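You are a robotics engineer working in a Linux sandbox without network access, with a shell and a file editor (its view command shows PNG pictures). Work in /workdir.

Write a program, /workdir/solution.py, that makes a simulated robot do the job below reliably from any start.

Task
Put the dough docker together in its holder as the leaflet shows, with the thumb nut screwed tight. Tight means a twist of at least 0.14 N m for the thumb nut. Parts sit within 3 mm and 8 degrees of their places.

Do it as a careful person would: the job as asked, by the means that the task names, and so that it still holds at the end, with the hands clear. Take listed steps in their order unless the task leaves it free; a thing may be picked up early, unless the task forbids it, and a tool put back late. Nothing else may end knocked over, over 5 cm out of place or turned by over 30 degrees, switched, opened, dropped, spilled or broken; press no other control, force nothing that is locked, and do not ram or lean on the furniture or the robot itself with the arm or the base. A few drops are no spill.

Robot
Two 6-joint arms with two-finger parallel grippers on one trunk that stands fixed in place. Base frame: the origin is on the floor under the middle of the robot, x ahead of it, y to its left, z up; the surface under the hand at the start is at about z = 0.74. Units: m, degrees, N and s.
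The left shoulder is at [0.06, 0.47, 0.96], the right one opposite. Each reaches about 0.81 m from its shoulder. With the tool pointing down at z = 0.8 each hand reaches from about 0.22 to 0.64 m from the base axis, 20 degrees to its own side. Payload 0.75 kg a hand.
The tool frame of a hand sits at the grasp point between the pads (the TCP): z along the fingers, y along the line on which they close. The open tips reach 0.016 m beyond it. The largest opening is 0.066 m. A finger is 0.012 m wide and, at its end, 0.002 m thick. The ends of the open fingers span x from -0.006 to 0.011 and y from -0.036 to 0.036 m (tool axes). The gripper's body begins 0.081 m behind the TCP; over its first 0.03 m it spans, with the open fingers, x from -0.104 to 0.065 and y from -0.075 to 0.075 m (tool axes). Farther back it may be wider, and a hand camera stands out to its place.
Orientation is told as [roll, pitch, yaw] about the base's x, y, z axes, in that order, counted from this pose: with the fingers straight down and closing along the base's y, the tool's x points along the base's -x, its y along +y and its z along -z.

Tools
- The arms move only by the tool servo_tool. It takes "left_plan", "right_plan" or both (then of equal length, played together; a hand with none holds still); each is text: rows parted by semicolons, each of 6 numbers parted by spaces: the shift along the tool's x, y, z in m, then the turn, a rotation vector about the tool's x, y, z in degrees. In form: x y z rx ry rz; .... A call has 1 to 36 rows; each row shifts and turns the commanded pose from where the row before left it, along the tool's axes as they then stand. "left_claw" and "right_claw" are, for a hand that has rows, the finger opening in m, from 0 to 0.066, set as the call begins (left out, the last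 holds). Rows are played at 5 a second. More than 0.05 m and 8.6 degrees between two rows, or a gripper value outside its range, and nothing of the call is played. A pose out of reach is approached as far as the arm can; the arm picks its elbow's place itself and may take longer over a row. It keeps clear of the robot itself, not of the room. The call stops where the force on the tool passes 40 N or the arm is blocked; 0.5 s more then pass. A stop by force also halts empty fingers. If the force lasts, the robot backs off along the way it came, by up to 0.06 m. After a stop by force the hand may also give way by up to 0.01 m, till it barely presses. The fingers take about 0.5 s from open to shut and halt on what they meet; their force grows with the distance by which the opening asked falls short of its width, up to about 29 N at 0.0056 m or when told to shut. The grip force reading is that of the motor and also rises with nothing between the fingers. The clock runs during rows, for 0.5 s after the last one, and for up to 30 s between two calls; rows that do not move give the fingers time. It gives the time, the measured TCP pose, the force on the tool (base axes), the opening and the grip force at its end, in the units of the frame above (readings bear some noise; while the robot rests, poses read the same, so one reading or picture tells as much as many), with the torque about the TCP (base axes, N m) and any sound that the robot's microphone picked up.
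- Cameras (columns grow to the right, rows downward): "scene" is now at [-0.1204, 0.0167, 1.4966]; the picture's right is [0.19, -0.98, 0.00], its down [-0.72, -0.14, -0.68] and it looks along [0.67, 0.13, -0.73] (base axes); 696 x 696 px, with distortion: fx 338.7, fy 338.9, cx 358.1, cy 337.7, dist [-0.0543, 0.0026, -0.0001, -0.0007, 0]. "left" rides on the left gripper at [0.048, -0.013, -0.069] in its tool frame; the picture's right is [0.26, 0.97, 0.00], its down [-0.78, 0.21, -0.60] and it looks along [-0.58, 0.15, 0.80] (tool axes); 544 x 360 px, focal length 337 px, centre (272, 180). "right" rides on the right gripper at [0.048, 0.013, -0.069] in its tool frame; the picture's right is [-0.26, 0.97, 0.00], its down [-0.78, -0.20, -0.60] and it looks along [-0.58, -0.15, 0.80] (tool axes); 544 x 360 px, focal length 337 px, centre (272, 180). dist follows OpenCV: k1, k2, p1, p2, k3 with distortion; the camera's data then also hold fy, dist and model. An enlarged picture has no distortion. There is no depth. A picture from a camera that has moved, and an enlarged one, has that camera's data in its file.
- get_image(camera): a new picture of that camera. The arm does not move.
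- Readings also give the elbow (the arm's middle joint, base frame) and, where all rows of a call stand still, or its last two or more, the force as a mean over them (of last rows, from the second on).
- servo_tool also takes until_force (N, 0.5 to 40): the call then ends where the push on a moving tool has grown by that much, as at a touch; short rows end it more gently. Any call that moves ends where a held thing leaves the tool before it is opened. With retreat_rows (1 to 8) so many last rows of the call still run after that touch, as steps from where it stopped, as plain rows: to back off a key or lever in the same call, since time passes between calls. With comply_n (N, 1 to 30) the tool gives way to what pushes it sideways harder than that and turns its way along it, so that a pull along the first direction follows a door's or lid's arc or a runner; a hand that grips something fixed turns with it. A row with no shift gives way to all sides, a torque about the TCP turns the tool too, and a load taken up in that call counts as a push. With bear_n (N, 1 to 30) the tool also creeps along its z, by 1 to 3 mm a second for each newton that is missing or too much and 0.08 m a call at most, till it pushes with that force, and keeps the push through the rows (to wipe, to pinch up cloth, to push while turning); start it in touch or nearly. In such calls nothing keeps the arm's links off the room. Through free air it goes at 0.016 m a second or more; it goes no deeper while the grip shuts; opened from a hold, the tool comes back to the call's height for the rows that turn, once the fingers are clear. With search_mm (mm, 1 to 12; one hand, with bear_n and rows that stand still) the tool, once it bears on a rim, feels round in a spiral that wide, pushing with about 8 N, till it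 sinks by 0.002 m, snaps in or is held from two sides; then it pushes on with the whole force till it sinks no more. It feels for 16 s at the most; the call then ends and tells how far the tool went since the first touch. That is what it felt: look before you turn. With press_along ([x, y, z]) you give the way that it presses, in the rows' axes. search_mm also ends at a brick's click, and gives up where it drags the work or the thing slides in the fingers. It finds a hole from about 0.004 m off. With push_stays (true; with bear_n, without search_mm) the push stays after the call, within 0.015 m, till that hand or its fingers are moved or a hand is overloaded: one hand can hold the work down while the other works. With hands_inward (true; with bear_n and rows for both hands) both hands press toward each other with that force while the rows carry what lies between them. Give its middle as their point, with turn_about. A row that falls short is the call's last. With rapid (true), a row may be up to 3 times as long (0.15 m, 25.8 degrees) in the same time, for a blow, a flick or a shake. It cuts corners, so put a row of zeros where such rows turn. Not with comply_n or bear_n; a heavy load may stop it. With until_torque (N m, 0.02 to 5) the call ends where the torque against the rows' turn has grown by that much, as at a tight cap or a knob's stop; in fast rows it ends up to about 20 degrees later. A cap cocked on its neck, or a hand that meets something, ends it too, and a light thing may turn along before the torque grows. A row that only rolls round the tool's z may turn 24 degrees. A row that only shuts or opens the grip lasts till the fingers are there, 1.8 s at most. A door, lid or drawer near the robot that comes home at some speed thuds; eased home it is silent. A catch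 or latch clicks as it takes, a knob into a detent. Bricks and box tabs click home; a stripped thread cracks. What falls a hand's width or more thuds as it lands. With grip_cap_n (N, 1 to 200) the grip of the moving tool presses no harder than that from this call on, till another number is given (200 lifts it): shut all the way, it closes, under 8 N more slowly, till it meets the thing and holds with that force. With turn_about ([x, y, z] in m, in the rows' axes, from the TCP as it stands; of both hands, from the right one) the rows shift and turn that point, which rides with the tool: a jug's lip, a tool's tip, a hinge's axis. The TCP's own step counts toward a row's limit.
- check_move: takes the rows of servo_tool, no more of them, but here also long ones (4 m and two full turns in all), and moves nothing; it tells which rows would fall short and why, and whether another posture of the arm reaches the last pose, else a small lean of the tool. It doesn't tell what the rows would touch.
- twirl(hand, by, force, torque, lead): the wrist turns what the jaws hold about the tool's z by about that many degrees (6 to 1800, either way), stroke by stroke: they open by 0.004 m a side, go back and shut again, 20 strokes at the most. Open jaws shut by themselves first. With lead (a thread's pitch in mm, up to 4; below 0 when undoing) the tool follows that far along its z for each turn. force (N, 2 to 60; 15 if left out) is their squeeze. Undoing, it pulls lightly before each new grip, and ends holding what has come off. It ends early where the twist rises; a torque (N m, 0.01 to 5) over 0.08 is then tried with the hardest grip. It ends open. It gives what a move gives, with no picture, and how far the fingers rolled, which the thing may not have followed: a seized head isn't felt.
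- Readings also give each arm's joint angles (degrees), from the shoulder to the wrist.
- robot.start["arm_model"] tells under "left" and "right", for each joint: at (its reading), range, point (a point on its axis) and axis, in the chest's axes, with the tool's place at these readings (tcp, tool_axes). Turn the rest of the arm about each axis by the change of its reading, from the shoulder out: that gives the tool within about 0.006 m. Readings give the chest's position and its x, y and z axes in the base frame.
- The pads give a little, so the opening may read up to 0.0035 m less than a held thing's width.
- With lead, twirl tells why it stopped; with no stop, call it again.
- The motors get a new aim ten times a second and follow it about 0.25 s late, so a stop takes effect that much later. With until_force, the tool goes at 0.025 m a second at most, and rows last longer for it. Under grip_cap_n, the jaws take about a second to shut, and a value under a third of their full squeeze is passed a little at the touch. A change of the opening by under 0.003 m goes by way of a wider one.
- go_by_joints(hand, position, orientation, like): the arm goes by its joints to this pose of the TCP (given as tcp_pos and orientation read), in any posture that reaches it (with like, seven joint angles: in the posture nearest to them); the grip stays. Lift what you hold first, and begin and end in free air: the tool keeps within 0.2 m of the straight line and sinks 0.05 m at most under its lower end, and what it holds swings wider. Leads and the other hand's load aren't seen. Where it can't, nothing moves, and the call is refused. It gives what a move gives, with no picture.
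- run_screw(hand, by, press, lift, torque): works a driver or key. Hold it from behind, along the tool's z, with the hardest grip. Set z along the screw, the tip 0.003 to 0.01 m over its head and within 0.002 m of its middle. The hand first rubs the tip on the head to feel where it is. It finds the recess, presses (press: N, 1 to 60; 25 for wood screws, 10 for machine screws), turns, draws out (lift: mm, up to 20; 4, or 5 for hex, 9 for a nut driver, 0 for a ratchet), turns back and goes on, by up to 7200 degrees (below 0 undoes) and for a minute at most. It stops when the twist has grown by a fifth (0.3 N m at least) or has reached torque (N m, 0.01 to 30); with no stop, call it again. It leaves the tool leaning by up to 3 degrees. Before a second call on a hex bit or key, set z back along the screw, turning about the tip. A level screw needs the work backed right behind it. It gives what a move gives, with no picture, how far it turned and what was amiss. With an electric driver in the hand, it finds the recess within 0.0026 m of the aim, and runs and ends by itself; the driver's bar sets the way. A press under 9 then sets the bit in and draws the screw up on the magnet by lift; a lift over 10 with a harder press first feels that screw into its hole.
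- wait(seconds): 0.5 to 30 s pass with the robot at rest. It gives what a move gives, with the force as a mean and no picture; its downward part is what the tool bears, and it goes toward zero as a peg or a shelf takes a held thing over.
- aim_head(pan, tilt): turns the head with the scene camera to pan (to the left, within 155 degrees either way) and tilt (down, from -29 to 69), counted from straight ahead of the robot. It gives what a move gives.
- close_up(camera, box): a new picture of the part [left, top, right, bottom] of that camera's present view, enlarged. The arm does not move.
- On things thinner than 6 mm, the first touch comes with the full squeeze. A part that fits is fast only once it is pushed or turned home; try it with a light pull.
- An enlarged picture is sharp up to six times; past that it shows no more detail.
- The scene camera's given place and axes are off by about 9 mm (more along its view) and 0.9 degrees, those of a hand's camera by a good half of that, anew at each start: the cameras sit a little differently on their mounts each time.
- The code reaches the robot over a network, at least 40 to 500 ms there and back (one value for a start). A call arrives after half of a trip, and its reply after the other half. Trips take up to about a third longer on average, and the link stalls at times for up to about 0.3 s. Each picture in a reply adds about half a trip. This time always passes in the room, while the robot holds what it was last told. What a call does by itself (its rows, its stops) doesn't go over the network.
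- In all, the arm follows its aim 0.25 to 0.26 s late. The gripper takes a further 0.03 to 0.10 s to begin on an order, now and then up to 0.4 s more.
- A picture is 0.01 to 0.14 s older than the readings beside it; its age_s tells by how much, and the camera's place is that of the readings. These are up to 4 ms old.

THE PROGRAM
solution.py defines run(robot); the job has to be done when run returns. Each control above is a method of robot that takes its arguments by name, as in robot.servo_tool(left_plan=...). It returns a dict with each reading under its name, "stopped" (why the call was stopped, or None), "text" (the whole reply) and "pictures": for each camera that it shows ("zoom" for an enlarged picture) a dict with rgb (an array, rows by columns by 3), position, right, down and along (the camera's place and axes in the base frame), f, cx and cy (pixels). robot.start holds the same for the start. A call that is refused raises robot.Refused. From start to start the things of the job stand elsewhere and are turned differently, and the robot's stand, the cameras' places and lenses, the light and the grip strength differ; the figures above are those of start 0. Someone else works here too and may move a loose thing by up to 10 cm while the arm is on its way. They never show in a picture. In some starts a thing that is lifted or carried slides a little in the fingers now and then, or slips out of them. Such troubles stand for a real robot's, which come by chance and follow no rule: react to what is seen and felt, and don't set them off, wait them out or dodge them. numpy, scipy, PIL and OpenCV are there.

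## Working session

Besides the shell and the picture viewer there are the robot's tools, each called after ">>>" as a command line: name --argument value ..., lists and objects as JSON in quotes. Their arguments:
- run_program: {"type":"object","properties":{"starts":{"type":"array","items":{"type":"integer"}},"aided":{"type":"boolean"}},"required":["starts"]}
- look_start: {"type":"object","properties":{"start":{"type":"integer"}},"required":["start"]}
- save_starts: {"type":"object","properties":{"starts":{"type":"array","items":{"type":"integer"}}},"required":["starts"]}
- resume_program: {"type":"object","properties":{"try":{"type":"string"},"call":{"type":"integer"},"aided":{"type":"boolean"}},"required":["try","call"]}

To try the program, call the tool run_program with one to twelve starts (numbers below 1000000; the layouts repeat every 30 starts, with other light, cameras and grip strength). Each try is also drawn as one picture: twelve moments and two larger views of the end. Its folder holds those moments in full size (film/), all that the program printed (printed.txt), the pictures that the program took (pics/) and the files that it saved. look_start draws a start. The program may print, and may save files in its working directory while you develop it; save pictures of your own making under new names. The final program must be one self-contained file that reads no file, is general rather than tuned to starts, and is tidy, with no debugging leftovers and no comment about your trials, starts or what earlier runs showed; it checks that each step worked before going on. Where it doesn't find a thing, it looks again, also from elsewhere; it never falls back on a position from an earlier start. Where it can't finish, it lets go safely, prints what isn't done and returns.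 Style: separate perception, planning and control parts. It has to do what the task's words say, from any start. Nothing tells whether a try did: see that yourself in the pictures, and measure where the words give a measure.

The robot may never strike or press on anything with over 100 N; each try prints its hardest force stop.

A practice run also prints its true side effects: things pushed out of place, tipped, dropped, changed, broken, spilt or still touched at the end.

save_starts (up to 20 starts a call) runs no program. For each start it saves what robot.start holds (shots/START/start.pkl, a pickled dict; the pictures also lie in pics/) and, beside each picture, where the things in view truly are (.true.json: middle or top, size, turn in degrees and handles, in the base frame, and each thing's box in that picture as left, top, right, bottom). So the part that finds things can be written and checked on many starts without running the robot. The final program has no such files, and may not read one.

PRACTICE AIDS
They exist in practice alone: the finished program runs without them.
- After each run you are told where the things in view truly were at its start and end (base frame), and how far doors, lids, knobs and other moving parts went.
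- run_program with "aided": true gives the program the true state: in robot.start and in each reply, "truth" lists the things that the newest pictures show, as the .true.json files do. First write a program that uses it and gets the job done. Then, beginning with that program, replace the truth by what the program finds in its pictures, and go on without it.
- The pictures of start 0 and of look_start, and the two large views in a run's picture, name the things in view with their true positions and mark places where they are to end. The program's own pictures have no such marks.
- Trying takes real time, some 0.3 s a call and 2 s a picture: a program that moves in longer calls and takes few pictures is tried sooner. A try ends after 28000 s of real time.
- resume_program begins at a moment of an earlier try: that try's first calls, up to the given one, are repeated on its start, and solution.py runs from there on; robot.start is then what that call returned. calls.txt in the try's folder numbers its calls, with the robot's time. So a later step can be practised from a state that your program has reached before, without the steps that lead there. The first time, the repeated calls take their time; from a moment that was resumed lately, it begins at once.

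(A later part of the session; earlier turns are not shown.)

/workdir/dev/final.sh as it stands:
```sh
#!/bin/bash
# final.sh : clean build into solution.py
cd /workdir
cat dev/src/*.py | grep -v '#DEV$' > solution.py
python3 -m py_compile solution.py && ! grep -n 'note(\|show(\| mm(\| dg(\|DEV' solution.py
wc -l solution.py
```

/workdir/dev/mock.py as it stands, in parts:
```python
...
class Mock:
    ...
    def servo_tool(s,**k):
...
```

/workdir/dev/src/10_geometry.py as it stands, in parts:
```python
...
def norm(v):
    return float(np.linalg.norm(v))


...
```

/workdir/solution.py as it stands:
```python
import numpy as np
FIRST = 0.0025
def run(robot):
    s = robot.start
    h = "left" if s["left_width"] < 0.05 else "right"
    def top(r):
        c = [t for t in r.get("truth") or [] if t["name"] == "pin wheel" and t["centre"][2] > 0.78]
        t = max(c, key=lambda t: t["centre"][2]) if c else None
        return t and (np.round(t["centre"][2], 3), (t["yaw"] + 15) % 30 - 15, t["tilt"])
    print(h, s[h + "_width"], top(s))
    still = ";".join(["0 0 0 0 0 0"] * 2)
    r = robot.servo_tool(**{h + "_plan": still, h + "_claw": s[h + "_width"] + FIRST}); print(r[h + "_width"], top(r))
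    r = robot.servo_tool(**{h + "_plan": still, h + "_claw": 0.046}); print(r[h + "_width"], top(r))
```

>>> resume_program --try "025_start68" --call 150 --aided true

```text
start 68: the program ran to its end; ended at 273 s after 2 calls; force stops 0; side effects: none; picture: runs/027_start68/film.png
truly, at the start (base frame, m): end bush middle [0.278, -0.26, 0.745], turned -67.0 degrees; pin wheel middle [0.491, -0.105, 0.746], turned -169.0 degrees; wheel spacer middle [0.335, -0.215, 0.745], turned -30.0 degrees; pin wheel middle [0.326, 0.236, 0.746], turned -151.0 degrees; wheel spacer middle [0.468, -0.194, 0.745], turned -6.0 degrees; pin wheel middle [0.283, -0.102, 0.746], turned 4.0 degrees; wheel spacer middle [0.615, -0.285, 0.745], turned 124.0 degrees; pin wheel middle [0.368, 0.055, 0.746], turned -118.0 degrees; wheel spacer middle [0.467, -0.032, 0.745], turned -62.0 degrees; pin wheel middle [0.476, 0.074, 0.746], turned -151.0 degrees; wheel spacer middle [0.525, -0.288, 0.745], turned 131.0 degrees; pin wheel middle [0.42, 0.232, 0.746], turned 32.0 degrees; end bush middle [0.441, -0.273, 0.745], turned -129.0 degrees; thumb nut middle [0.471, -0.378, 0.75], turned -39.0 degrees; docker frame middle [0.4, -0.126, 0.842], turned -90.0 degrees; flower batter mould middle [0.375, -0.49, 0.759], turned -110.0 degrees
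truly, at the end (base frame, m): pin wheel middle [0.401, -0.03, 0.817], turned 154.0 degrees; wheel spacer middle [0.335, -0.215, 0.745], turned -30.0 degrees; pin wheel middle [0.326, 0.236, 0.746], turned -151.0 degrees; pin wheel middle [0.401, -0.029, 0.795], turned -179.0 degrees; pin wheel middle [0.368, 0.055, 0.746], turned -118.0 degrees; wheel spacer middle [0.373, 0.129, 0.745], turned -104.0 degrees; pin wheel middle [0.476, 0.074, 0.746], turned -151.0 degrees; wheel spacer middle [0.525, -0.288, 0.745], turned 131.0 degrees; pin wheel middle [0.42, 0.232, 0.746], turned 32.0 degrees; end bush middle [0.441, -0.273, 0.745], turned -129.0 degrees; thumb nut middle [0.471, -0.378, 0.75], turned -39.0 degrees; docker frame middle [0.401, -0.126, 0.842], turned -90.0 degrees; dough docker leaflet middle [0.667, 0.023, 0.873], turned -90.0 degrees; pizza box middle [0.356, 0.56, 0.741], turned -90.0 degrees; pizza box left side middle [0.356, 0.677, 0.741], turned to 0.0 degrees (shut 90.0, open 0.0); pizza box front wall middle [0.26, 0.56, 0.741], turned to -0.0 degrees (shut 90.0, open 0.0)
truly, parts that move: pizza box left side turns from 90 (shut) to 0 (open) degrees: 0 at the start, 0 to 0 on the way, 0 at the end; pizza box front wall turns from 90 (shut) to 0 (open) degrees: -0 at the start, -0 to -0 on the way, -0 at the end
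right 0.0321 (np.float64(0.871), -2.0, 1)
0.0347 (np.float64(0.817), 4.0, 1)
0.0458 (np.float64(0.817), 4.0, 1)
```

>>> resume_program --try "025_start67" --call 200 --aided true

```text
start 67: the program ran to its end; ended at 385 s after 2 calls; force stops 0; side effects: none; picture: runs/028_start67/film.png
truly, at the start (base frame, m): end bush middle [0.367, -0.193, 0.745], turned 121.0 degrees; pin wheel middle [0.326, 0.091, 0.746], turned 96.0 degrees; wheel spacer middle [0.379, -0.07, 0.745], turned -89.0 degrees; pin wheel middle [0.358, 0.189, 0.746], turned -37.0 degrees; wheel spacer middle [0.307, -0.196, 0.745], turned 20.0 degrees; pin wheel middle [0.536, 0.171, 0.746], turned 0.0 degrees; wheel spacer middle [0.564, -0.057, 0.745], turned -173.0 degrees; pin wheel middle [0.274, -0.011, 0.746], turned -143.0 degrees; wheel spacer middle [0.514, -0.215, 0.745], turned 150.0 degrees; pin wheel middle [0.334, 0.282, 0.746], turned 3.0 degrees; wheel spacer middle [0.443, -0.221, 0.745], turned -127.0 degrees; pin wheel middle [0.523, -0.136, 0.746], turned -106.0 degrees; end bush middle [0.234, -0.257, 0.745], turned -91.0 degrees; thumb nut middle [0.353, -0.249, 0.75], turned 24.0 degrees; docker frame middle [0.45, -0.076, 0.842], turned -90.0 degrees; tomato dip middle [0.39, 0.405, 0.755], turned -90.0 degrees
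truly, at the end (base frame, m): end bush middle [0.367, -0.193, 0.745], turned 121.0 degrees; pin wheel middle [0.449, 0.019, 0.795], turned 61.0 degrees; pin wheel middle [0.358, 0.189, 0.746], turned -37.0 degrees; pin wheel middle [0.536, 0.171, 0.746], turned 0.0 degrees; wheel spacer middle [0.564, -0.057, 0.745], turned -173.0 degrees; pin wheel middle [0.448, 0.02, 0.817], turned -180.0 degrees; wheel spacer middle [0.514, -0.215, 0.745], turned 150.0 degrees; pin wheel middle [0.448, 0.02, 0.839], turned -130.0 degrees; wheel spacer middle [0.443, -0.221, 0.745], turned -127.0 degrees; pin wheel middle [0.523, -0.136, 0.746], turned -106.0 degrees; thumb nut middle [0.353, -0.249, 0.75], turned 24.0 degrees; docker frame middle [0.449, -0.076, 0.842], turned -89.0 degrees; dough docker leaflet middle [0.758, 0.021, 0.873], turned -86.0 degrees; heart batter mould middle [0.337, -0.53, 0.759], turned -82.0 degrees; rosette board middle [0.45, -0.73, 0.754], turned -90.0 degrees; clover batter mould middle [0.51, -0.53, 0.759], turned -76.0 degrees
truly, parts that move: pizza box front wall turns from 90 (shut) to 0 (open) degrees: -0 at the start, -0 to -0 on the way, -0 at the end
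left 0.0322 (np.float64(0.873), -3.0, 1)
0.0346 (np.float64(0.839), -10.0, 1)
0.0466 (np.float64(0.839), -10.0, 1)
```

>>> resume_program --try "025_start63" --call 245 --aided true

```text
start 63: the program ran to its end; ended at 477 s after 2 calls; force stops 0; side effects: none; picture: runs/029_start63/film.png
truly, at the start (base frame, m): end bush middle [0.6, -0.263, 0.745], turned 105.0 degrees; pin wheel middle [0.498, 0.107, 0.746], turned -84.0 degrees; wheel spacer middle [0.257, 0.223, 0.745], turned 140.0 degrees; pin wheel middle [0.433, 0.269, 0.746], turned -144.0 degrees; wheel spacer middle [0.384, 0.003, 0.745], turned -177.0 degrees; pin wheel middle [0.292, 0.011, 0.746], turned -166.0 degrees; wheel spacer middle [0.546, -0.187, 0.745], turned 114.0 degrees; pin wheel middle [0.398, 0.174, 0.746], turned -104.0 degrees; wheel spacer middle [0.252, -0.195, 0.745], turned 84.0 degrees; pin wheel middle [0.531, -0.037, 0.746], turned 149.0 degrees; wheel spacer middle [0.548, -0.245, 0.745], turned -114.0 degrees; pin wheel middle [0.532, 0.278, 0.746], turned 97.0 degrees; end bush middle [0.393, -0.168, 0.745], turned 95.0 degrees; thumb nut middle [0.4, -0.105, 0.75], turned 91.0 degrees; docker frame middle [0.45, -0.076, 0.842], turned -90.0 degrees; flower batter mould middle [0.425, -0.44, 0.759], turned -110.0 degrees
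truly, at the end (base frame, m): pin wheel middle [0.498, 0.107, 0.746], turned -84.0 degrees; wheel spacer middle [0.452, 0.019, 0.828], turned -102.0 degrees; pin wheel middle [0.433, 0.269, 0.746], turned -144.0 degrees; wheel spacer middle [0.384, 0.003, 0.745], turned -177.0 degrees; pin wheel middle [0.451, 0.02, 0.795], turned 150.0 degrees; pin wheel middle [0.451, 0.02, 0.839], turned 10.0 degrees; pin wheel middle [0.535, 0.047, 0.746], turned 148.0 degrees; wheel spacer middle [0.548, -0.245, 0.745], turned -114.0 degrees; pin wheel middle [0.451, 0.019, 0.817], turned 0.0 degrees; end bush middle [0.393, -0.168, 0.745], turned 95.0 degrees; thumb nut middle [0.4, -0.105, 0.75], turned 91.0 degrees; docker frame middle [0.451, -0.076, 0.842], turned -91.0 degrees; dough docker leaflet middle [0.746, -0.031, 0.873], turned -90.0 degrees; heart batter mould middle [0.337, -0.53, 0.759], turned -82.0 degrees; rosette board middle [0.45, -0.73, 0.754], turned -90.0 degrees; clover batter mould middle [0.51, -0.53, 0.759], turned -76.0 degrees
truly, parts that move: pizza box front wall turns from 90 (shut) to 0 (open) degrees: -0 at the start, -0 to -0 on the way, -0 at the end; pizza box right front ear turns from 90 (shut) to 0 (open) degrees: 0 at the start, 0 to 0 on the way, 0 at the end
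left 0.032 (np.float64(0.873), 1.0, 1)
0.0346 (np.float64(0.839), 10.0, 1)
0.0458 (np.float64(0.839), 10.0, 1)
```

>>> resume_program --try "025_start66" --call 242 --aided true

```text
start 66: the program ran to its end; ended at 463 s after 2 calls; force stops 0; side effects: none; picture: runs/030_start66/film.png
truly, at the start (base frame, m): end bush middle [0.39, -0.153, 0.745], turned 17.0 degrees; pin wheel middle [0.263, 0.117, 0.746], turned -9.0 degrees; wheel spacer middle [0.532, 0.026, 0.745], turned 31.0 degrees; pin wheel middle [0.324, 0.338, 0.746], turned 166.0 degrees; pin wheel middle [0.264, 0.229, 0.746], turned -153.0 degrees; wheel spacer middle [0.248, -0.229, 0.745], turned 4.0 degrees; pin wheel middle [0.487, 0.116, 0.746], turned 36.0 degrees; wheel spacer middle [0.259, -0.073, 0.745], turned 31.0 degrees; pin wheel middle [0.541, 0.246, 0.746], turned 120.0 degrees; wheel spacer middle [0.552, -0.033, 0.745], turned 27.0 degrees; pin wheel middle [0.38, 0.22, 0.746], turned -145.0 degrees; end bush middle [0.449, -0.002, 0.745], turned 48.0 degrees; thumb nut middle [0.343, 0.129, 0.75], turned 23.0 degrees; docker frame middle [0.4, 0.024, 0.842], turned -90.0 degrees; flower batter mould middle [0.375, -0.34, 0.759], turned -110.0 degrees; dough docker leaflet middle [0.712, 0.135, 0.873], turned -90.0 degrees
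truly, at the end (base frame, m): end bush middle [0.39, -0.153, 0.745], turned 17.0 degrees; pin wheel middle [0.263, 0.117, 0.746], turned -9.0 degrees; wheel spacer middle [0.401, 0.12, 0.806], turned 33.0 degrees; pin wheel middle [0.401, 0.119, 0.817], turned -87.0 degrees; pin wheel middle [0.401, 0.12, 0.839], turned -53.0 degrees; wheel spacer middle [0.248, -0.229, 0.745], turned 4.0 degrees; pin wheel middle [0.487, 0.116, 0.746], turned 36.0 degrees; pin wheel middle [0.401, 0.12, 0.795], turned 149.0 degrees; wheel spacer middle [0.552, -0.033, 0.745], turned 27.0 degrees; pin wheel middle [0.38, 0.22, 0.746], turned -145.0 degrees; end bush middle [0.401, 0.12, 0.783], turned 156.0 degrees; thumb nut middle [0.453, 0.199, 0.75], turned -131.0 degrees; docker frame middle [0.401, 0.024, 0.842], turned -91.0 degrees; dough docker leaflet middle [0.712, 0.135, 0.873], turned -90.0 degrees; rosette board middle [0.4, -0.63, 0.754], turned -90.0 degrees; heart batter mould middle [0.287, -0.43, 0.759], turned -82.0 degrees
truly, parts that move: pizza box right side turns from 90 (shut) to 0 (open) degrees: 0 at the start, 0 to 0 on the way, 0 at the end
left 0.032 (np.float64(0.871), 0.0, 7)
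0.0347 (np.float64(0.839), 7.0, 1)
0.0457 (np.float64(0.839), 7.0, 1)
```

```bash
cd /workdir; cat > dev/x40.py <<'E'
import numpy as np
from scipy.spatial.transform import Rotation
def run(robot):
    s = robot.start
    h = "left" if s["left_width"] < 0.05 else "right"
    def top(r):
        c = [t for t in r.get("truth") or [] if t["name"] == "pin wheel" and t["centre"][2] > 0.78]
        t = max(c, key=lambda t: t["centre"][2]) if c else None
        return t and (np.round(t["centre"], 4).tolist(), (t["yaw"] + 15) % 30 - 15, t["tilt"])
    def say(r): print(top(r), r[h + "_tcp_pos"], r[h + "_force"], r[h + "_width"])
    say(s)
    R = Rotation.from_euler("xyz", s[h + "_orientation"], degrees=True).as_matrix() @ np.diag([-1, 1, -1])
    r = s
    for _ in range(3):
        c = np.array(top(r)[0]); d = np.r_[np.round(c[0] / 0.05) * 0.05 - c[0], np.round((c[1] - 0.02) / 0.05) * 0.05 + 0.02 - c[1], 0]
        if np.linalg.norm(d) < 0.0012: break
        r = robot.servo_tool(**{h + "_plan": "%.4f %.4f %.4f 0 0 0;0 0 0 0 0 0" % tuple(R.T @ d)}); say(r)
    still = ";".join(["0 0 0 0 0 0"] * 2)
    r = robot.servo_tool(**{h + "_plan": still, h + "_claw": 0.046}); say(r)
E
cp dev/x40.py solution.py
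```

```text
(no output)
```

>>> resume_program --try "025_start66" --call 242 --aided true

```text
start 66: the program ran to its end; ended at 464 s after 4 calls; force stops 0; side effects: none; picture: runs/031_start66/film.png
truly, at the start (base frame, m): end bush middle [0.39, -0.153, 0.745], turned 17.0 degrees; pin wheel middle [0.263, 0.117, 0.746], turned -9.0 degrees; wheel spacer middle [0.532, 0.026, 0.745], turned 31.0 degrees; pin wheel middle [0.324, 0.338, 0.746], turned 166.0 degrees; pin wheel middle [0.264, 0.229, 0.746], turned -153.0 degrees; wheel spacer middle [0.248, -0.229, 0.745], turned 4.0 degrees; pin wheel middle [0.487, 0.116, 0.746], turned 36.0 degrees; wheel spacer middle [0.259, -0.073, 0.745], turned 31.0 degrees; pin wheel middle [0.541, 0.246, 0.746], turned 120.0 degrees; wheel spacer middle [0.552, -0.033, 0.745], turned 27.0 degrees; pin wheel middle [0.38, 0.22, 0.746], turned -145.0 degrees; end bush middle [0.449, -0.002, 0.745], turned 48.0 degrees; thumb nut middle [0.343, 0.129, 0.75], turned 23.0 degrees; docker frame middle [0.4, 0.024, 0.842], turned -90.0 degrees; flower batter mould middle [0.375, -0.34, 0.759], turned -110.0 degrees; dough docker leaflet middle [0.712, 0.135, 0.873], turned -90.0 degrees
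truly, at the end (base frame, m): end bush middle [0.39, -0.153, 0.745], turned 17.0 degrees; pin wheel middle [0.263, 0.117, 0.746], turned -9.0 degrees; pin wheel middle [0.399, 0.119, 0.817], turned -86.0 degrees; pin wheel middle [0.399, 0.12, 0.839], turned -55.0 degrees; wheel spacer middle [0.248, -0.229, 0.745], turned 4.0 degrees; pin wheel middle [0.487, 0.116, 0.746], turned 36.0 degrees; pin wheel middle [0.399, 0.12, 0.795], turned 150.0 degrees; wheel spacer middle [0.552, -0.033, 0.745], turned 27.0 degrees; pin wheel middle [0.38, 0.22, 0.746], turned -145.0 degrees; thumb nut middle [0.453, 0.199, 0.75], turned -131.0 degrees; docker frame middle [0.4, 0.024, 0.842], turned -90.0 degrees; dough docker leaflet middle [0.712, 0.135, 0.873], turned -90.0 degrees; rosette board middle [0.4, -0.63, 0.754], turned -90.0 degrees; heart batter mould middle [0.287, -0.43, 0.759], turned -82.0 degrees; clover batter mould middle [0.46, -0.43, 0.759], turned -76.0 degrees; rosette iron leaflet middle [0.669, -0.63, 0.873], turned -90.0 degrees
([0.403, 0.12, 0.871], 0.0, 7) [0.4011, 0.1253, 0.8844] [-3.1, 2.6, 2.1] 0.032
([0.403, 0.12, 0.869], 0.0, 7) [0.4005, 0.1254, 0.8822] [1.5, -0.1, 1.2] 0.032
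([0.399, 0.119, 0.866], 0.0, 7) [0.3969, 0.125, 0.8791] [2.3, -1.0, 0.6] 0.032
([0.399, 0.12, 0.866], 0.0, 7) [0.3966, 0.125, 0.8788] [1.1, -0.9, 0.1] 0.032
([0.399, 0.12, 0.839], 5.0, 0) [0.3964, 0.1249, 0.8786] [1.3, -1.4, 0.9] 0.0461
```

>>> resume_program --try "025_start63" --call 245 --aided true

```text
start 63: the program ran to its end; ended at 476 s after 2 calls; force stops 0; side effects: none; picture: runs/032_start63/film.png
truly, at the start (base frame, m): end bush middle [0.6, -0.263, 0.745], turned 105.0 degrees; pin wheel middle [0.498, 0.107, 0.746], turned -84.0 degrees; wheel spacer middle [0.257, 0.223, 0.745], turned 140.0 degrees; pin wheel middle [0.433, 0.269, 0.746], turned -144.0 degrees; wheel spacer middle [0.384, 0.003, 0.745], turned -177.0 degrees; pin wheel middle [0.292, 0.011, 0.746], turned -166.0 degrees; wheel spacer middle [0.546, -0.187, 0.745], turned 114.0 degrees; pin wheel middle [0.398, 0.174, 0.746], turned -104.0 degrees; wheel spacer middle [0.252, -0.195, 0.745], turned 84.0 degrees; pin wheel middle [0.531, -0.037, 0.746], turned 149.0 degrees; wheel spacer middle [0.548, -0.245, 0.745], turned -114.0 degrees; pin wheel middle [0.532, 0.278, 0.746], turned 97.0 degrees; end bush middle [0.393, -0.168, 0.745], turned 95.0 degrees; thumb nut middle [0.4, -0.105, 0.75], turned 91.0 degrees; docker frame middle [0.45, -0.076, 0.842], turned -90.0 degrees; flower batter mould middle [0.425, -0.44, 0.759], turned -110.0 degrees
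truly, at the end (base frame, m): pin wheel middle [0.498, 0.107, 0.746], turned -84.0 degrees; pin wheel middle [0.433, 0.269, 0.746], turned -144.0 degrees; wheel spacer middle [0.384, 0.003, 0.745], turned -177.0 degrees; pin wheel middle [0.45, 0.02, 0.795], turned 150.0 degrees; pin wheel middle [0.45, 0.02, 0.839], turned 9.0 degrees; pin wheel middle [0.535, 0.047, 0.746], turned 148.0 degrees; wheel spacer middle [0.548, -0.245, 0.745], turned -114.0 degrees; pin wheel middle [0.45, 0.019, 0.817], turned 0.0 degrees; end bush middle [0.393, -0.168, 0.745], turned 95.0 degrees; thumb nut middle [0.4, -0.105, 0.75], turned 91.0 degrees; docker frame middle [0.45, -0.076, 0.842], turned -90.0 degrees; dough docker leaflet middle [0.746, -0.031, 0.873], turned -90.0 degrees; heart batter mould middle [0.337, -0.53, 0.759], turned -82.0 degrees; rosette board middle [0.45, -0.73, 0.754], turned -90.0 degrees; clover batter mould middle [0.51, -0.53, 0.759], turned -76.0 degrees; flower batter mould middle [0.425, -0.44, 0.759], turned -110.0 degrees
([0.453, 0.02, 0.873], 1.0, 1) [0.4505, 0.0242, 0.888] [0.3, -0.5, 1.4] 0.032
([0.45, 0.02, 0.868], 1.0, 1) [0.4479, 0.0245, 0.8838] [1.9, -1.7, 0.5] 0.032
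([0.45, 0.02, 0.839], 9.0, 0) [0.4475, 0.0243, 0.8829] [-0.1, 0.0, 0.8] 0.0461
```

>>> resume_program --try "025_start67" --call 200 --aided true

```text
start 67: the program ran to its end; ended at 387 s after 4 calls; force stops 0; side effects: none; picture: runs/033_start67/film.png
truly, at the start (base frame, m): end bush middle [0.367, -0.193, 0.745], turned 121.0 degrees; pin wheel middle [0.326, 0.091, 0.746], turned 96.0 degrees; wheel spacer middle [0.379, -0.07, 0.745], turned -89.0 degrees; pin wheel middle [0.358, 0.189, 0.746], turned -37.0 degrees; wheel spacer middle [0.307, -0.196, 0.745], turned 20.0 degrees; pin wheel middle [0.536, 0.171, 0.746], turned 0.0 degrees; wheel spacer middle [0.564, -0.057, 0.745], turned -173.0 degrees; pin wheel middle [0.274, -0.011, 0.746], turned -143.0 degrees; wheel spacer middle [0.514, -0.215, 0.745], turned 150.0 degrees; pin wheel middle [0.334, 0.282, 0.746], turned 3.0 degrees; wheel spacer middle [0.443, -0.221, 0.745], turned -127.0 degrees; pin wheel middle [0.523, -0.136, 0.746], turned -106.0 degrees; end bush middle [0.234, -0.257, 0.745], turned -91.0 degrees; thumb nut middle [0.353, -0.249, 0.75], turned 24.0 degrees; docker frame middle [0.45, -0.076, 0.842], turned -90.0 degrees; tomato dip middle [0.39, 0.405, 0.755], turned -90.0 degrees
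truly, at the end (base frame, m): end bush middle [0.367, -0.193, 0.745], turned 121.0 degrees; pin wheel middle [0.45, 0.02, 0.795], turned 60.0 degrees; pin wheel middle [0.358, 0.189, 0.746], turned -37.0 degrees; pin wheel middle [0.536, 0.171, 0.746], turned 0.0 degrees; wheel spacer middle [0.564, -0.057, 0.745], turned -173.0 degrees; pin wheel middle [0.45, 0.02, 0.817], turned 180.0 degrees; wheel spacer middle [0.514, -0.215, 0.745], turned 150.0 degrees; pin wheel middle [0.45, 0.02, 0.839], turned -128.0 degrees; wheel spacer middle [0.443, -0.221, 0.745], turned -127.0 degrees; pin wheel middle [0.523, -0.136, 0.746], turned -106.0 degrees; thumb nut middle [0.353, -0.249, 0.75], turned 24.0 degrees; docker frame middle [0.45, -0.076, 0.842], turned -90.0 degrees; dough docker leaflet middle [0.758, 0.021, 0.873], turned -86.0 degrees; heart batter mould middle [0.337, -0.53, 0.759], turned -82.0 degrees; rosette board middle [0.45, -0.73, 0.754], turned -90.0 degrees; clover batter mould middle [0.51, -0.53, 0.759], turned -76.0 degrees
([0.447, 0.02, 0.873], -3.0, 1) [0.4476, 0.0264, 0.8944] [3.6, -1.8, 2.5] 0.0322
([0.447, 0.02, 0.87], -3.0, 1) [0.4477, 0.0269, 0.8912] [-1.0, 0.5, 1.1] 0.0322
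([0.447, 0.02, 0.866], -3.0, 1) [0.4485, 0.0268, 0.8874] [-3.0, 4.4, -0.2] 0.0322
([0.45, 0.02, 0.865], -3.0, 0) [0.4516, 0.0269, 0.8869] [-5.1, 4.2, -0.6] 0.0322
([0.45, 0.02, 0.839], -8.0, 0) [0.4519, 0.027, 0.8873] [-4.3, 3.3, 0.0] 0.0461
```

```bash
cd /workdir; cat > dev/x40.py <<'E'
import numpy as np
def run(robot):
    s = robot.start
    h = "left" if s["left_width"] < 0.05 else "right"
    def top(r):
        c = [t for t in r.get("truth") or [] if t["name"] == "pin wheel" and t["centre"][2] > 0.78]
        t = max(c, key=lambda t: t["centre"][2]) if c else None
        return t and (np.round(t["centre"], 4).tolist(), (t["yaw"] + 15) % 30 - 15, t["tilt"])
    def say(r): print(top(r), r[h + "_gripper_force"], r[h + "_width"])
    say(s)
    still = ";".join(["0 0 0 0 0 0"] * 2)
    for cap in (6, 1.5):
        r = robot.servo_tool(**{h + "_plan": still, h + "_claw": 0.0, "grip_cap_n": cap}); say(r)
    r = robot.servo_tool(**{h + "_plan": still, h + "_claw": 0.046}); say(r)
E
cp dev/x40.py solution.py
```

```text
(no output)
```

>>> resume_program --try "025_start63" --call 245 --aided true

```text
start 63: the program ran to its end; ended at 477 s after 3 calls; force stops 0; side effects: none; picture: runs/034_start63/film.png
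truly, at the start (base frame, m): end bush middle [0.6, -0.263, 0.745], turned 105.0 degrees; pin wheel middle [0.498, 0.107, 0.746], turned -84.0 degrees; wheel spacer middle [0.257, 0.223, 0.745], turned 140.0 degrees; pin wheel middle [0.433, 0.269, 0.746], turned -144.0 degrees; wheel spacer middle [0.384, 0.003, 0.745], turned -177.0 degrees; pin wheel middle [0.292, 0.011, 0.746], turned -166.0 degrees; wheel spacer middle [0.546, -0.187, 0.745], turned 114.0 degrees; pin wheel middle [0.398, 0.174, 0.746], turned -104.0 degrees; wheel spacer middle [0.252, -0.195, 0.745], turned 84.0 degrees; pin wheel middle [0.531, -0.037, 0.746], turned 149.0 degrees; wheel spacer middle [0.548, -0.245, 0.745], turned -114.0 degrees; pin wheel middle [0.532, 0.278, 0.746], turned 97.0 degrees; end bush middle [0.393, -0.168, 0.745], turned 95.0 degrees; thumb nut middle [0.4, -0.105, 0.75], turned 91.0 degrees; docker frame middle [0.45, -0.076, 0.842], turned -90.0 degrees; flower batter mould middle [0.425, -0.44, 0.759], turned -110.0 degrees
truly, at the end (base frame, m): pin wheel middle [0.498, 0.107, 0.746], turned -84.0 degrees; pin wheel middle [0.433, 0.269, 0.746], turned -144.0 degrees; wheel spacer middle [0.384, 0.003, 0.745], turned -177.0 degrees; pin wheel middle [0.451, 0.02, 0.795], turned 150.0 degrees; pin wheel middle [0.452, 0.019, 0.839], turned 4.0 degrees; pin wheel middle [0.535, 0.047, 0.746], turned 148.0 degrees; wheel spacer middle [0.548, -0.245, 0.745], turned -114.0 degrees; pin wheel middle [0.451, 0.019, 0.817], turned 0.0 degrees; end bush middle [0.393, -0.168, 0.745], turned 95.0 degrees; thumb nut middle [0.4, -0.105, 0.75], turned 91.0 degrees; docker frame middle [0.451, -0.076, 0.842], turned -91.0 degrees; dough docker leaflet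 middle [0.746, -0.031, 0.873], turned -90.0 degrees; heart batter mould middle [0.337, -0.53, 0.759], turned -82.0 degrees; rosette board middle [0.45, -0.73, 0.754], turned -90.0 degrees; clover batter mould middle [0.51, -0.53, 0.759], turned -76.0 degrees; flower batter mould middle [0.425, -0.44, 0.759], turned -110.0 degrees
([0.453, 0.02, 0.873], 1.0, 1) 17.9 0.032
([0.452, 0.019, 0.872], 1.0, 1) 7.5 0.0323
([0.452, 0.019, 0.871], 1.0, 1) 3.6 0.0326
([0.452, 0.019, 0.839], 4.0, 1) 0.0 0.0467
```

>>> resume_program --try "025_start67" --call 200 --aided true

```text
start 67: the program ran to its end; ended at 386 s after 3 calls; force stops 0; side effects: none; picture: runs/035_start67/film.png
truly, at the start (base frame, m): end bush middle [0.367, -0.193, 0.745], turned 121.0 degrees; pin wheel middle [0.326, 0.091, 0.746], turned 96.0 degrees; wheel spacer middle [0.379, -0.07, 0.745], turned -89.0 degrees; pin wheel middle [0.358, 0.189, 0.746], turned -37.0 degrees; wheel spacer middle [0.307, -0.196, 0.745], turned 20.0 degrees; pin wheel middle [0.536, 0.171, 0.746], turned 0.0 degrees; wheel spacer middle [0.564, -0.057, 0.745], turned -173.0 degrees; pin wheel middle [0.274, -0.011, 0.746], turned -143.0 degrees; wheel spacer middle [0.514, -0.215, 0.745], turned 150.0 degrees; pin wheel middle [0.334, 0.282, 0.746], turned 3.0 degrees; wheel spacer middle [0.443, -0.221, 0.745], turned -127.0 degrees; pin wheel middle [0.523, -0.136, 0.746], turned -106.0 degrees; end bush middle [0.234, -0.257, 0.745], turned -91.0 degrees; thumb nut middle [0.353, -0.249, 0.75], turned 24.0 degrees; docker frame middle [0.45, -0.076, 0.842], turned -90.0 degrees; tomato dip middle [0.39, 0.405, 0.755], turned -90.0 degrees
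truly, at the end (base frame, m): end bush middle [0.367, -0.193, 0.745], turned 121.0 degrees; pin wheel middle [0.449, 0.019, 0.795], turned 61.0 degrees; pin wheel middle [0.358, 0.189, 0.746], turned -37.0 degrees; pin wheel middle [0.536, 0.171, 0.746], turned 0.0 degrees; wheel spacer middle [0.564, -0.057, 0.745], turned -173.0 degrees; pin wheel middle [0.448, 0.02, 0.817], turned -180.0 degrees; wheel spacer middle [0.514, -0.215, 0.745], turned 150.0 degrees; pin wheel middle [0.449, 0.02, 0.839], turned -130.0 degrees; wheel spacer middle [0.443, -0.221, 0.745], turned -127.0 degrees; pin wheel middle [0.523, -0.136, 0.746], turned -106.0 degrees; thumb nut middle [0.353, -0.249, 0.75], turned 24.0 degrees; docker frame middle [0.449, -0.076, 0.842], turned -89.0 degrees; dough docker leaflet middle [0.758, 0.021, 0.873], turned -86.0 degrees; heart batter mould middle [0.337, -0.53, 0.759], turned -82.0 degrees; rosette board middle [0.45, -0.73, 0.754], turned -90.0 degrees; clover batter mould middle [0.51, -0.53, 0.759], turned -76.0 degrees
([0.447, 0.02, 0.873], -3.0, 1) 18.0 0.0322
([0.447, 0.02, 0.872], -3.0, 1) 7.7 0.0324
([0.447, 0.02, 0.871], -3.0, 1) 4.1 0.0326
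([0.449, 0.02, 0.839], -10.0, 1) 0.1 0.0466
```

```bash
cd /workdir; cat > dev/x40.py <<'E'
import numpy as np
def run(robot):
    s = robot.start
    h = "left" if s["left_width"] < 0.05 else "right"
    def top(r):
        c = [t for t in r.get("truth") or [] if t["name"] == "pin wheel" and t["centre"][2] > 0.78]
        t = max(c, key=lambda t: t["centre"][2]) if c else None
        return t and (np.round(t["centre"], 4).tolist(), (t["yaw"] + 15) % 30 - 15, t["tilt"])
    def say(r): print(top(r), r[h + "_gripper_force"], r[h + "_width"])
    say(s)
    still = ";".join(["0 0 0 0 0 0"] * 2)
    r = robot.servo_tool(**{h + "_plan": still, h + "_claw": 0.0, "grip_cap_n": 1}); say(r)
    r = robot.servo_tool(**{h + "_plan": still, h + "_claw": 0.0332}); say(r)
    r = robot.servo_tool(**{h + "_plan": still, h + "_claw": 0.046}); say(r)
E
cp dev/x40.py solution.py
```

```text
(no output)
```

>>> resume_program --try "025_start67" --call 200 --aided true

```text
start 67: the program ran to its end; ended at 387 s after 3 calls; force stops 0; side effects: none; picture: runs/036_start67/film.png
truly, at the start (base frame, m): end bush middle [0.367, -0.193, 0.745], turned 121.0 degrees; pin wheel middle [0.326, 0.091, 0.746], turned 96.0 degrees; wheel spacer middle [0.379, -0.07, 0.745], turned -89.0 degrees; pin wheel middle [0.358, 0.189, 0.746], turned -37.0 degrees; wheel spacer middle [0.307, -0.196, 0.745], turned 20.0 degrees; pin wheel middle [0.536, 0.171, 0.746], turned 0.0 degrees; wheel spacer middle [0.564, -0.057, 0.745], turned -173.0 degrees; pin wheel middle [0.274, -0.011, 0.746], turned -143.0 degrees; wheel spacer middle [0.514, -0.215, 0.745], turned 150.0 degrees; pin wheel middle [0.334, 0.282, 0.746], turned 3.0 degrees; wheel spacer middle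 [0.443, -0.221, 0.745], turned -127.0 degrees; pin wheel middle [0.523, -0.136, 0.746], turned -106.0 degrees; end bush middle [0.234, -0.257, 0.745], turned -91.0 degrees; thumb nut middle [0.353, -0.249, 0.75], turned 24.0 degrees; docker frame middle [0.45, -0.076, 0.842], turned -90.0 degrees; tomato dip middle [0.39, 0.405, 0.755], turned -90.0 degrees
truly, at the end (base frame, m): end bush middle [0.367, -0.193, 0.745], turned 121.0 degrees; pin wheel middle [0.449, 0.019, 0.795], turned 61.0 degrees; pin wheel middle [0.358, 0.189, 0.746], turned -37.0 degrees; pin wheel middle [0.536, 0.171, 0.746], turned 0.0 degrees; wheel spacer middle [0.564, -0.057, 0.745], turned -173.0 degrees; pin wheel middle [0.448, 0.02, 0.817], turned -180.0 degrees; wheel spacer middle [0.514, -0.215, 0.745], turned 150.0 degrees; pin wheel middle [0.449, 0.02, 0.839], turned -132.0 degrees; wheel spacer middle [0.443, -0.221, 0.745], turned -127.0 degrees; pin wheel middle [0.523, -0.136, 0.746], turned -106.0 degrees; thumb nut middle [0.353, -0.249, 0.75], turned 24.0 degrees; docker frame middle [0.449, -0.076, 0.842], turned -89.0 degrees; dough docker leaflet middle [0.758, 0.021, 0.873], turned -86.0 degrees; heart batter mould middle [0.337, -0.53, 0.759], turned -82.0 degrees; rosette board middle [0.45, -0.73, 0.754], turned -90.0 degrees; clover batter mould middle [0.51, -0.53, 0.759], turned -76.0 degrees
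([0.447, 0.02, 0.873], -3.0, 1) 18.0 0.0322
([0.447, 0.02, 0.871], -3.0, 1) 3.3 0.0326
([0.449, 0.02, 0.839], -12.0, 1) 0.0 0.0322
([0.449, 0.02, 0.839], -12.0, 1) 0.0 0.0461
```

>>> resume_program --try "025_start63" --call 245 --aided true

```text
start 63: the program ran to its end; ended at 477 s after 3 calls; force stops 0; side effects: none; picture: runs/037_start63/film.png
truly, at the start (base frame, m): end bush middle [0.6, -0.263, 0.745], turned 105.0 degrees; pin wheel middle [0.498, 0.107, 0.746], turned -84.0 degrees; wheel spacer middle [0.257, 0.223, 0.745], turned 140.0 degrees; pin wheel middle [0.433, 0.269, 0.746], turned -144.0 degrees; wheel spacer middle [0.384, 0.003, 0.745], turned -177.0 degrees; pin wheel middle [0.292, 0.011, 0.746], turned -166.0 degrees; wheel spacer middle [0.546, -0.187, 0.745], turned 114.0 degrees; pin wheel middle [0.398, 0.174, 0.746], turned -104.0 degrees; wheel spacer middle [0.252, -0.195, 0.745], turned 84.0 degrees; pin wheel middle [0.531, -0.037, 0.746], turned 149.0 degrees; wheel spacer middle [0.548, -0.245, 0.745], turned -114.0 degrees; pin wheel middle [0.532, 0.278, 0.746], turned 97.0 degrees; end bush middle [0.393, -0.168, 0.745], turned 95.0 degrees; thumb nut middle [0.4, -0.105, 0.75], turned 91.0 degrees; docker frame middle [0.45, -0.076, 0.842], turned -90.0 degrees; flower batter mould middle [0.425, -0.44, 0.759], turned -110.0 degrees
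truly, at the end (base frame, m): pin wheel middle [0.498, 0.107, 0.746], turned -84.0 degrees; pin wheel middle [0.433, 0.269, 0.746], turned -144.0 degrees; wheel spacer middle [0.384, 0.003, 0.745], turned -177.0 degrees; pin wheel middle [0.451, 0.02, 0.795], turned 150.0 degrees; pin wheel middle [0.452, 0.019, 0.839], turned 4.0 degrees; pin wheel middle [0.535, 0.047, 0.746], turned 148.0 degrees; wheel spacer middle [0.548, -0.245, 0.745], turned -114.0 degrees; pin wheel middle [0.451, 0.019, 0.817], turned 0.0 degrees; end bush middle [0.393, -0.168, 0.745], turned 95.0 degrees; thumb nut middle [0.4, -0.105, 0.75], turned 91.0 degrees; docker frame middle [0.451, -0.076, 0.842], turned -91.0 degrees; dough docker leaflet middle [0.746, -0.031, 0.873], turned -90.0 degrees; heart batter mould middle [0.337, -0.53, 0.759], turned -82.0 degrees; rosette board middle [0.45, -0.73, 0.754], turned -90.0 degrees; clover batter mould middle [0.51, -0.53, 0.759], turned -76.0 degrees; flower batter mould middle [0.425, -0.44, 0.759], turned -110.0 degrees
([0.453, 0.02, 0.873], 1.0, 1) 17.9 0.032
([0.452, 0.019, 0.872], 1.0, 1) 3.7 0.0326
([0.452, 0.019, 0.839], 4.0, 1) 0.0 0.0317
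([0.452, 0.019, 0.839], 4.0, 1) 0.0 0.0458
```

>>> resume_program --try "025_start66" --call 242 --aided true

```text
start 66: the program ran to its end; ended at 464 s after 3 calls; force stops 0; side effects: none; picture: runs/038_start66/film.png
truly, at the start (base frame, m): end bush middle [0.39, -0.153, 0.745], turned 17.0 degrees; pin wheel middle [0.263, 0.117, 0.746], turned -9.0 degrees; wheel spacer middle [0.532, 0.026, 0.745], turned 31.0 degrees; pin wheel middle [0.324, 0.338, 0.746], turned 166.0 degrees; pin wheel middle [0.264, 0.229, 0.746], turned -153.0 degrees; wheel spacer middle [0.248, -0.229, 0.745], turned 4.0 degrees; pin wheel middle [0.487, 0.116, 0.746], turned 36.0 degrees; wheel spacer middle [0.259, -0.073, 0.745], turned 31.0 degrees; pin wheel middle [0.541, 0.246, 0.746], turned 120.0 degrees; wheel spacer middle [0.552, -0.033, 0.745], turned 27.0 degrees; pin wheel middle [0.38, 0.22, 0.746], turned -145.0 degrees; end bush middle [0.449, -0.002, 0.745], turned 48.0 degrees; thumb nut middle [0.343, 0.129, 0.75], turned 23.0 degrees; docker frame middle [0.4, 0.024, 0.842], turned -90.0 degrees; flower batter mould middle [0.375, -0.34, 0.759], turned -110.0 degrees; dough docker leaflet middle [0.712, 0.135, 0.873], turned -90.0 degrees
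truly, at the end (base frame, m): end bush middle [0.39, -0.153, 0.745], turned 17.0 degrees; pin wheel middle [0.263, 0.117, 0.746], turned -9.0 degrees; pin wheel middle [0.401, 0.119, 0.817], turned -87.0 degrees; pin wheel middle [0.401, 0.12, 0.839], turned -61.0 degrees; wheel spacer middle [0.248, -0.229, 0.745], turned 4.0 degrees; pin wheel middle [0.487, 0.116, 0.746], turned 36.0 degrees; pin wheel middle [0.401, 0.12, 0.795], turned 149.0 degrees; wheel spacer middle [0.552, -0.033, 0.745], turned 27.0 degrees; pin wheel middle [0.38, 0.22, 0.746], turned -145.0 degrees; thumb nut middle [0.453, 0.199, 0.75], turned -131.0 degrees; docker frame middle [0.401, 0.024, 0.842], turned -91.0 degrees; dough docker leaflet middle [0.712, 0.135, 0.873], turned -90.0 degrees; rosette board middle [0.4, -0.63, 0.754], turned -90.0 degrees; heart batter mould middle [0.287, -0.43, 0.759], turned -82.0 degrees; clover batter mould middle [0.46, -0.43, 0.759], turned -76.0 degrees; rosette iron leaflet middle [0.669, -0.63, 0.873], turned -90.0 degrees
([0.403, 0.12, 0.871], 0.0, 7) 16.6 0.032
([0.403, 0.12, 0.87], 0.0, 7) 3.3 0.0326
([0.401, 0.12, 0.839], -1.0, 1) 0.0 0.032
([0.401, 0.12, 0.839], -1.0, 1) 0.2 0.0461
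```

```bash
cd /workdir; dev/final.sh; cat dev/src/54_survey.py; sed -n 1,80p dev/src/26_survey.py
```

```text
2421 solution.py


# ---- Looking over the table ----------------------------------------------------------------

class Surveyor:
    """Fills the world with what the head's camera and the hands' cameras show."""

    def __init__(self, link, world, hands):
        self.world, self.hands = world, hands
        self.scene = SceneCamera(link)

    def work(self, hand):
        """Get the other arm out of this one's way."""
        for other in self.hands.values():
            if other is not hand:
                other.park()
        return hand

    def find_holder(self):
        for pan in (0, 25, -25):
            self.scene.aim(pan * DEG)
            whole = self.scene.whole()
            guesses = holder_guesses(whole)
            fit = fit_holder(whole, guesses, 12 * MM, 0.015) if guesses else None
            note("holder", fit and (round(fit.support, 2), mm(fit.pose.p)))  #DEV
            if fit and fit.support > 0.6:
                return fit.pose
        raise Trouble("the holder is not to be seen")

    def anchor(self):
        """Find the holder and the leaflet, and bring the head's camera into line with the arms' readings."""
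        world, scene = self.world, self.scene
        scene.correction, world.holder = ORIGIN, None
        rough = self.find_holder()
        scene.aim(np.arctan2(rough.p[1], rough.p[0] + 0.1))
        whole = scene.whole()
        view = scene.close(whole, whole.project(rough.out(vec(80, 0, 80) * MM)), 0.16 * whole.scale(rough.p))
        seen, leaflet = fit_holder(view, [rough], 15 * MM, 0.012), fit_leaflet(whole, rough)
        note("anchor", round(seen.support, 2), round(leaflet.support, 2))  #DEV
        if seen.support < 0.6 or leaflet.support < 0.6:
            raise Trouble("the holder or its leaflet can't be made out")
        world.holder, world.leaflet, given = on_table(view, seen.pose), on_table(whole, leaflet.pose), whole.pose
        try:
            for find_place in (self.holder_by_hand, self.axle_by_hand):
                world.holder = Pose(vec(*find_place()[:2], TABLE_Z), world.holder.R)
                scene.correction = world.holder @ seen.pose.inverse()
                whole.pose = scene.correction @ given
                world.leaflet = on_table(whole, scene.correction @ leaflet.pose)
                note("holder", mm(world.holder.p), dg(world.holder.yaw), "leaflet", mm(world.leaflet.p), dg(world.leaflet.yaw))  #DEV
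        except Trouble:
            world.holder = None
            raise

    def axle_by_hand(self):
        """The axle's place as the hands that reach it find it from close by."""
        tip = self.world.tip
        for hand in self.hands.values():
            planner = hand.planner
            station = cheapest(planner.station(BUSH, tilt, tip, planner.HEADINGS) for tilt in planner.THREADING_TILTS)
            if station:
                with suppress(Trouble):
                    hand.first_sight = station, self.work(hand).sight_axle(BUSH, station.heading, station.tilt)
        places = [hand.first_sight[1].p for hand in self.hands.values() if hand.first_sight]
        if not places:
            raise Trouble("no hand finds the axle")
        return np.mean(places, 0)

    def holder_by_hand(self):
        """The holder's place as a hand finds it from above."""
        holder = self.world.holder
        marks = holder.out(vec(*itertools.product((-60, 80, 220), (-60, 60), (0,)), (0, 0, 193)) * MM)
        options = sorted(self.lookouts(holder.p), key=lambda option: norm((option[1].p - holder.p)[:2])
                         - in_sight(option[0].camera.outlook(option[1]), marks).mean())
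        for hand, pose in options[:30:10]:
            self.work(hand).travel(pose, FULL_OPENING)
            seen = self.holder_in(hand.camera.whole())
            if seen:
                return hand.camera.trued(seen.p, seen.axis)
        raise Trouble("no hand finds the holder")

    def holder_in(self, view):
        """The holder's pose in a hand camera's view, or None."""
        holder = self.world.holder
        if in_sight(view, holder.out(vec((0, 0, 0), (80, 0, 0), (160, 0, 0)) * MM)).sum() < 2:
            return None
        guesses = [Pose(holder.p + k * UP, holder.R @ rot_z(yaw * DEG)) for k in (0, -0.015, 0.015) for yaw in (0, -5, 5)]
        fit = fit_holder(view, guesses, 0.06, 0.06)
        note("   holder by hand", round(fit.support, 2), fit.pose and (mm(fit.pose.p), dg(fit.pose.axis[:2])))  #DEV
        show("holder", view, holder_shape, fit.pose, behind_fingers, "%.2f" % fit.support)  #DEV
        return fit.pose if fit.support > 0.63 else None

    def lookouts(self, middle):
        return [(hand, pose) for hand in self.hands.values() for pose in hand.planner.lookouts(middle, self.world.solids())]

    def table_points(self):
        """Places on the table at which a loose part may lie."""
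        world = self.world
        x, y = np.meshgrid(np.arange(0.2, 0.78, 0.015), world.holder.p[1] + np.arange(-0.42, 0.39, 0.015))
        points = np.c_[x.ravel(), y.ravel(), np.full(x.size, TABLE_Z + 8 * MM)]
        return points[np.min([solid.distance(points) for solid in world.fixtures()], 0) > 12 * MM]

    def count_stack(self, most):
        """See from the side how many parts are on the axle, which may bear so many by now."""
        world = self.world
        self.work(None)
        world.count = world.confirmed = self.scene.shown_count(world.holder, world.confirmed, most)
        note("stack shows", world.count, "of", most)  #DEV

    def survey(self):
        """Find the missing parts: first with the head's camera, then with a hand's where that could not see."""
        world = self.world
        self.work(None)
        if world.holder is None:
            self.anchor()
            self.work(None)
        whole, points, hiding = self.scene.whole(), self.table_points(), world.fixtures() + [DECK]
        known, world.parts = world.parts, []
        world.enter(distinct([item for view in self.scene.tiles(whole, points) for item in spot_parts(view, world.fixtures())]))
        world.enter([part for part in known if not clearly_seen(whole, part.pose.p[None], hiding)[0]])
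        doubt = np.where(clearly_seen(whole, points, hiding), 0.03, 1.0)
        doubt *= np.exp(-np.maximum(np.linalg.norm(points - world.holder.p, axis=1) - 0.2, 0) / 0.15)
        for _ in range(8):
            note("survey", *[world.missing(kind) for kind in KINDS])  #DEV
            if world.complete:
                return
            self.search(points, doubt)

    def search(self, points, doubt):
        """Look with a hand from where most of the doubtful places show, and lower the doubt about those."""
        world, hiding = self.world, self.world.fixtures() + [DECK]
        likeliest = np.argsort(-doubt * self.hands["left"].planner.random.uniform(0.5, 1, len(doubt)))[:200]
        options = self.lookouts(points[likeliest[0]]) + self.lookouts(world.holder.p)[::3]
        hand, pose = max(options, key=lambda o: doubt[likeliest] @ in_sight(o[0].camera.outlook(o[1]), points[likeliest], hiding))
        self.work(hand).travel(pose, FULL_OPENING)
        view = hand.camera.whole()
        seen = self.holder_in(view)
        if seen:
            view.pose, view.tool = [world.holder @ seen.inverse() @ pose for pose in (view.pose, view.tool)]
        parts = distinct(spot_parts(view, world.fixtures()))
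        offsets = [known.pose.p - part.pose.p for part in parts for known in world.parts
                   if known.kind is part.kind and norm(known.pose.p - part.pose.p) < 30 * MM]
        offset = np.median(offsets, 0) if offsets and not seen else 0
        world.enter([Part(part.kind, part.pose.shifted(offset)) for part in parts], 0 if seen or offsets else 35 * MM)
        doubt[clearly_seen(view, points, hiding)] *= 0.05


def clearly_seen(view, points, solids):
    """Which places show in the view with enough around them to make out a part."""
    return np.all([in_sight(view, points + 18 * MM * offset, solids) for offset in (0, EX, -EX, EY, -EY)], 0)


# ---- Finding things anywhere on the table ----------------------------------------------

class Chart:
    """A view redrawn as the table seen from straight above; rows run along x and columns along y."""

    LOW, HIGH = vec(0.15, -0.75), vec(0.9, 0.75)

    def __init__(self, view, grain, height):
        self.grain, self.z = grain, TABLE_Z + height
        coarse = self._grid(self.LOW, self.HIGH, 0.02).reshape(-1, 3)
        shown = coarse[in_sight(view, coarse), :2]
        self.low, high = (shown.min(0) - 0.03, shown.max(0) + 0.03) if len(shown) else (self.LOW, self.LOW + 0.1)
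        points = self._grid(self.low, high, grain)
        pixels = view.project(points)
        self.valid = view.shows(pixels, 1) & (view.pose.into(points)[..., 2] > 0) & (points[..., 0] > self.LOW[0])
        self.rgb = sample(view.rgb, pixels).astype(np.float32)

    def _grid(self, low, high, grain):
        x, y = np.meshgrid(np.arange(low[0], high[0], grain), np.arange(low[1], high[1], grain), indexing="ij")
        return np.stack([x, y, np.full_like(x, self.z)], -1)

    def offsets(self, reach):
        """The x and y of a filter's cells about its middle."""
        steps = np.arange(-round(reach / self.grain), round(reach / self.grain) + 1) * self.grain
        return np.meshgrid(steps, steps, indexing="ij")

    @staticmethod
    def filtered(image, kernel):
        return cv2.filter2D(image, -1, (kernel / np.abs(kernel).sum()).astype(np.float32))

    def peaks(self, response, least, spacing, most=12):
        """The places and cells where the response peaks, the strongest first."""
        response = np.where(self.valid, response, 0)
        cells = np.argwhere((response > least) & (response == maximum_filter(response, int(2 * spacing / self.grain))))
        cells = sorted(map(tuple, cells), key=lambda cell: -response[cell])[:most]
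        return [(np.r_[self.low + self.grain * vec(*cell), self.z], cell) for cell in cells]

    def standing_out(self, image, inner, outer):
        """By how much a disc exceeds the ring around it, in at least three of the ring's quarters."""
        x, y = self.offsets(outer + 5 * MM)
        radius = np.hypot(x, y)
        ring = (radius > outer) & (radius < outer + 5 * MM)
        quarters = [self.filtered(image, ring & (a * x >= 0) & (b * y >= 0)) for a in (1, -1) for b in (1, -1)]
        return self.filtered(image, radius < inner) - np.sort(quarters, 0)[2]

    def candidates(self, kind):
        """For each place at which a part of that kind may lie, some poses that it may have."""
        r, g, b = self.rgb.transpose(2, 0, 1)
        light = np.log(self.rgb.max(-1) + 25)
        if kind is WHEEL:
            x, y = self.offsets(kind.radius)
            pins = (np.hypot(x, y) > HUB_RADIUS + 3 * MM) & (np.hypot(x, y) < kind.radius - MM)
            waves = [wave(12 * np.arctan2(y, x)) for wave in (np.cos, np.sin)]
            waves = [self.filtered(light, pins * (wave - wave[pins].mean())) for wave in waves]
            spread = np.sqrt(np.maximum(self.filtered(light ** 2, pins) - self.filtered(light, pins) ** 2, 0))
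            return [[Pose(place, rot_z((np.arctan2(waves[1][cell], waves[0][cell]) + half) / 12)) for half in (0, np.pi)]
                    for place, cell in self.peaks(np.hypot(*waves) / (spread + 0.02), 0.4, 0.03)]
        if kind is NUT:
            peaks = self.peaks(self.standing_out(-light, 12 * MM, 21 * MM), 0.5, 0.02)
            return [[Pose(place, rot_z(yaw)) for yaw in kind.yaws] for place, _ in peaks]
        colour = (r - np.maximum(g, b) if kind is BUSH else b - r) / (r + g + b + 60)
        return [[Pose(place)] for place, _ in self.peaks(self.standing_out(colour, kind.radius, kind.radius + 6 * MM), 0.06, 0.02)]


def holder_guesses(view):
    """Poses at which the holder's dark plate may lie, the likeliest first."""
    chart = Chart(view, 3 * MM, 8 * MM)
    dark = -np.log(chart.rgb.max(-1) + 25)
    x, y = chart.offsets(0.15)
    found = []
    for yaw in np.arange(0, 180, 10) * DEG:
        u, v = x * np.cos(yaw) + y * np.sin(yaw), y * np.cos(yaw) - x * np.sin(yaw)
        inside = [chart.filtered(dark, (np.abs(u - k * 0.075) < 0.036) & (np.abs(v) < 0.03)) for k in (-1, 0, 1)]
        around = [chart.filtered(dark, (np.abs(s * u - 0.135) < 0.012) & (np.abs(v) < 0.03)) for s in (1, -1)]
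        around += [chart.filtered(dark, (np.abs(s * v - 0.052) < 0.01) & (np.abs(u) < 0.11)) for s in (1, -1)]
        response = np.min(inside, 0) - np.sort(around, 0)[2]
        found += [(response[cell], place, yaw) for place, cell in chart.peaks(response, 0.15, 0.05, 3)]
    return [Pose(vec(*place[:2], TABLE_Z), rot_z(yaw + half)) @ Pose(-79.5 * MM * EX)
```

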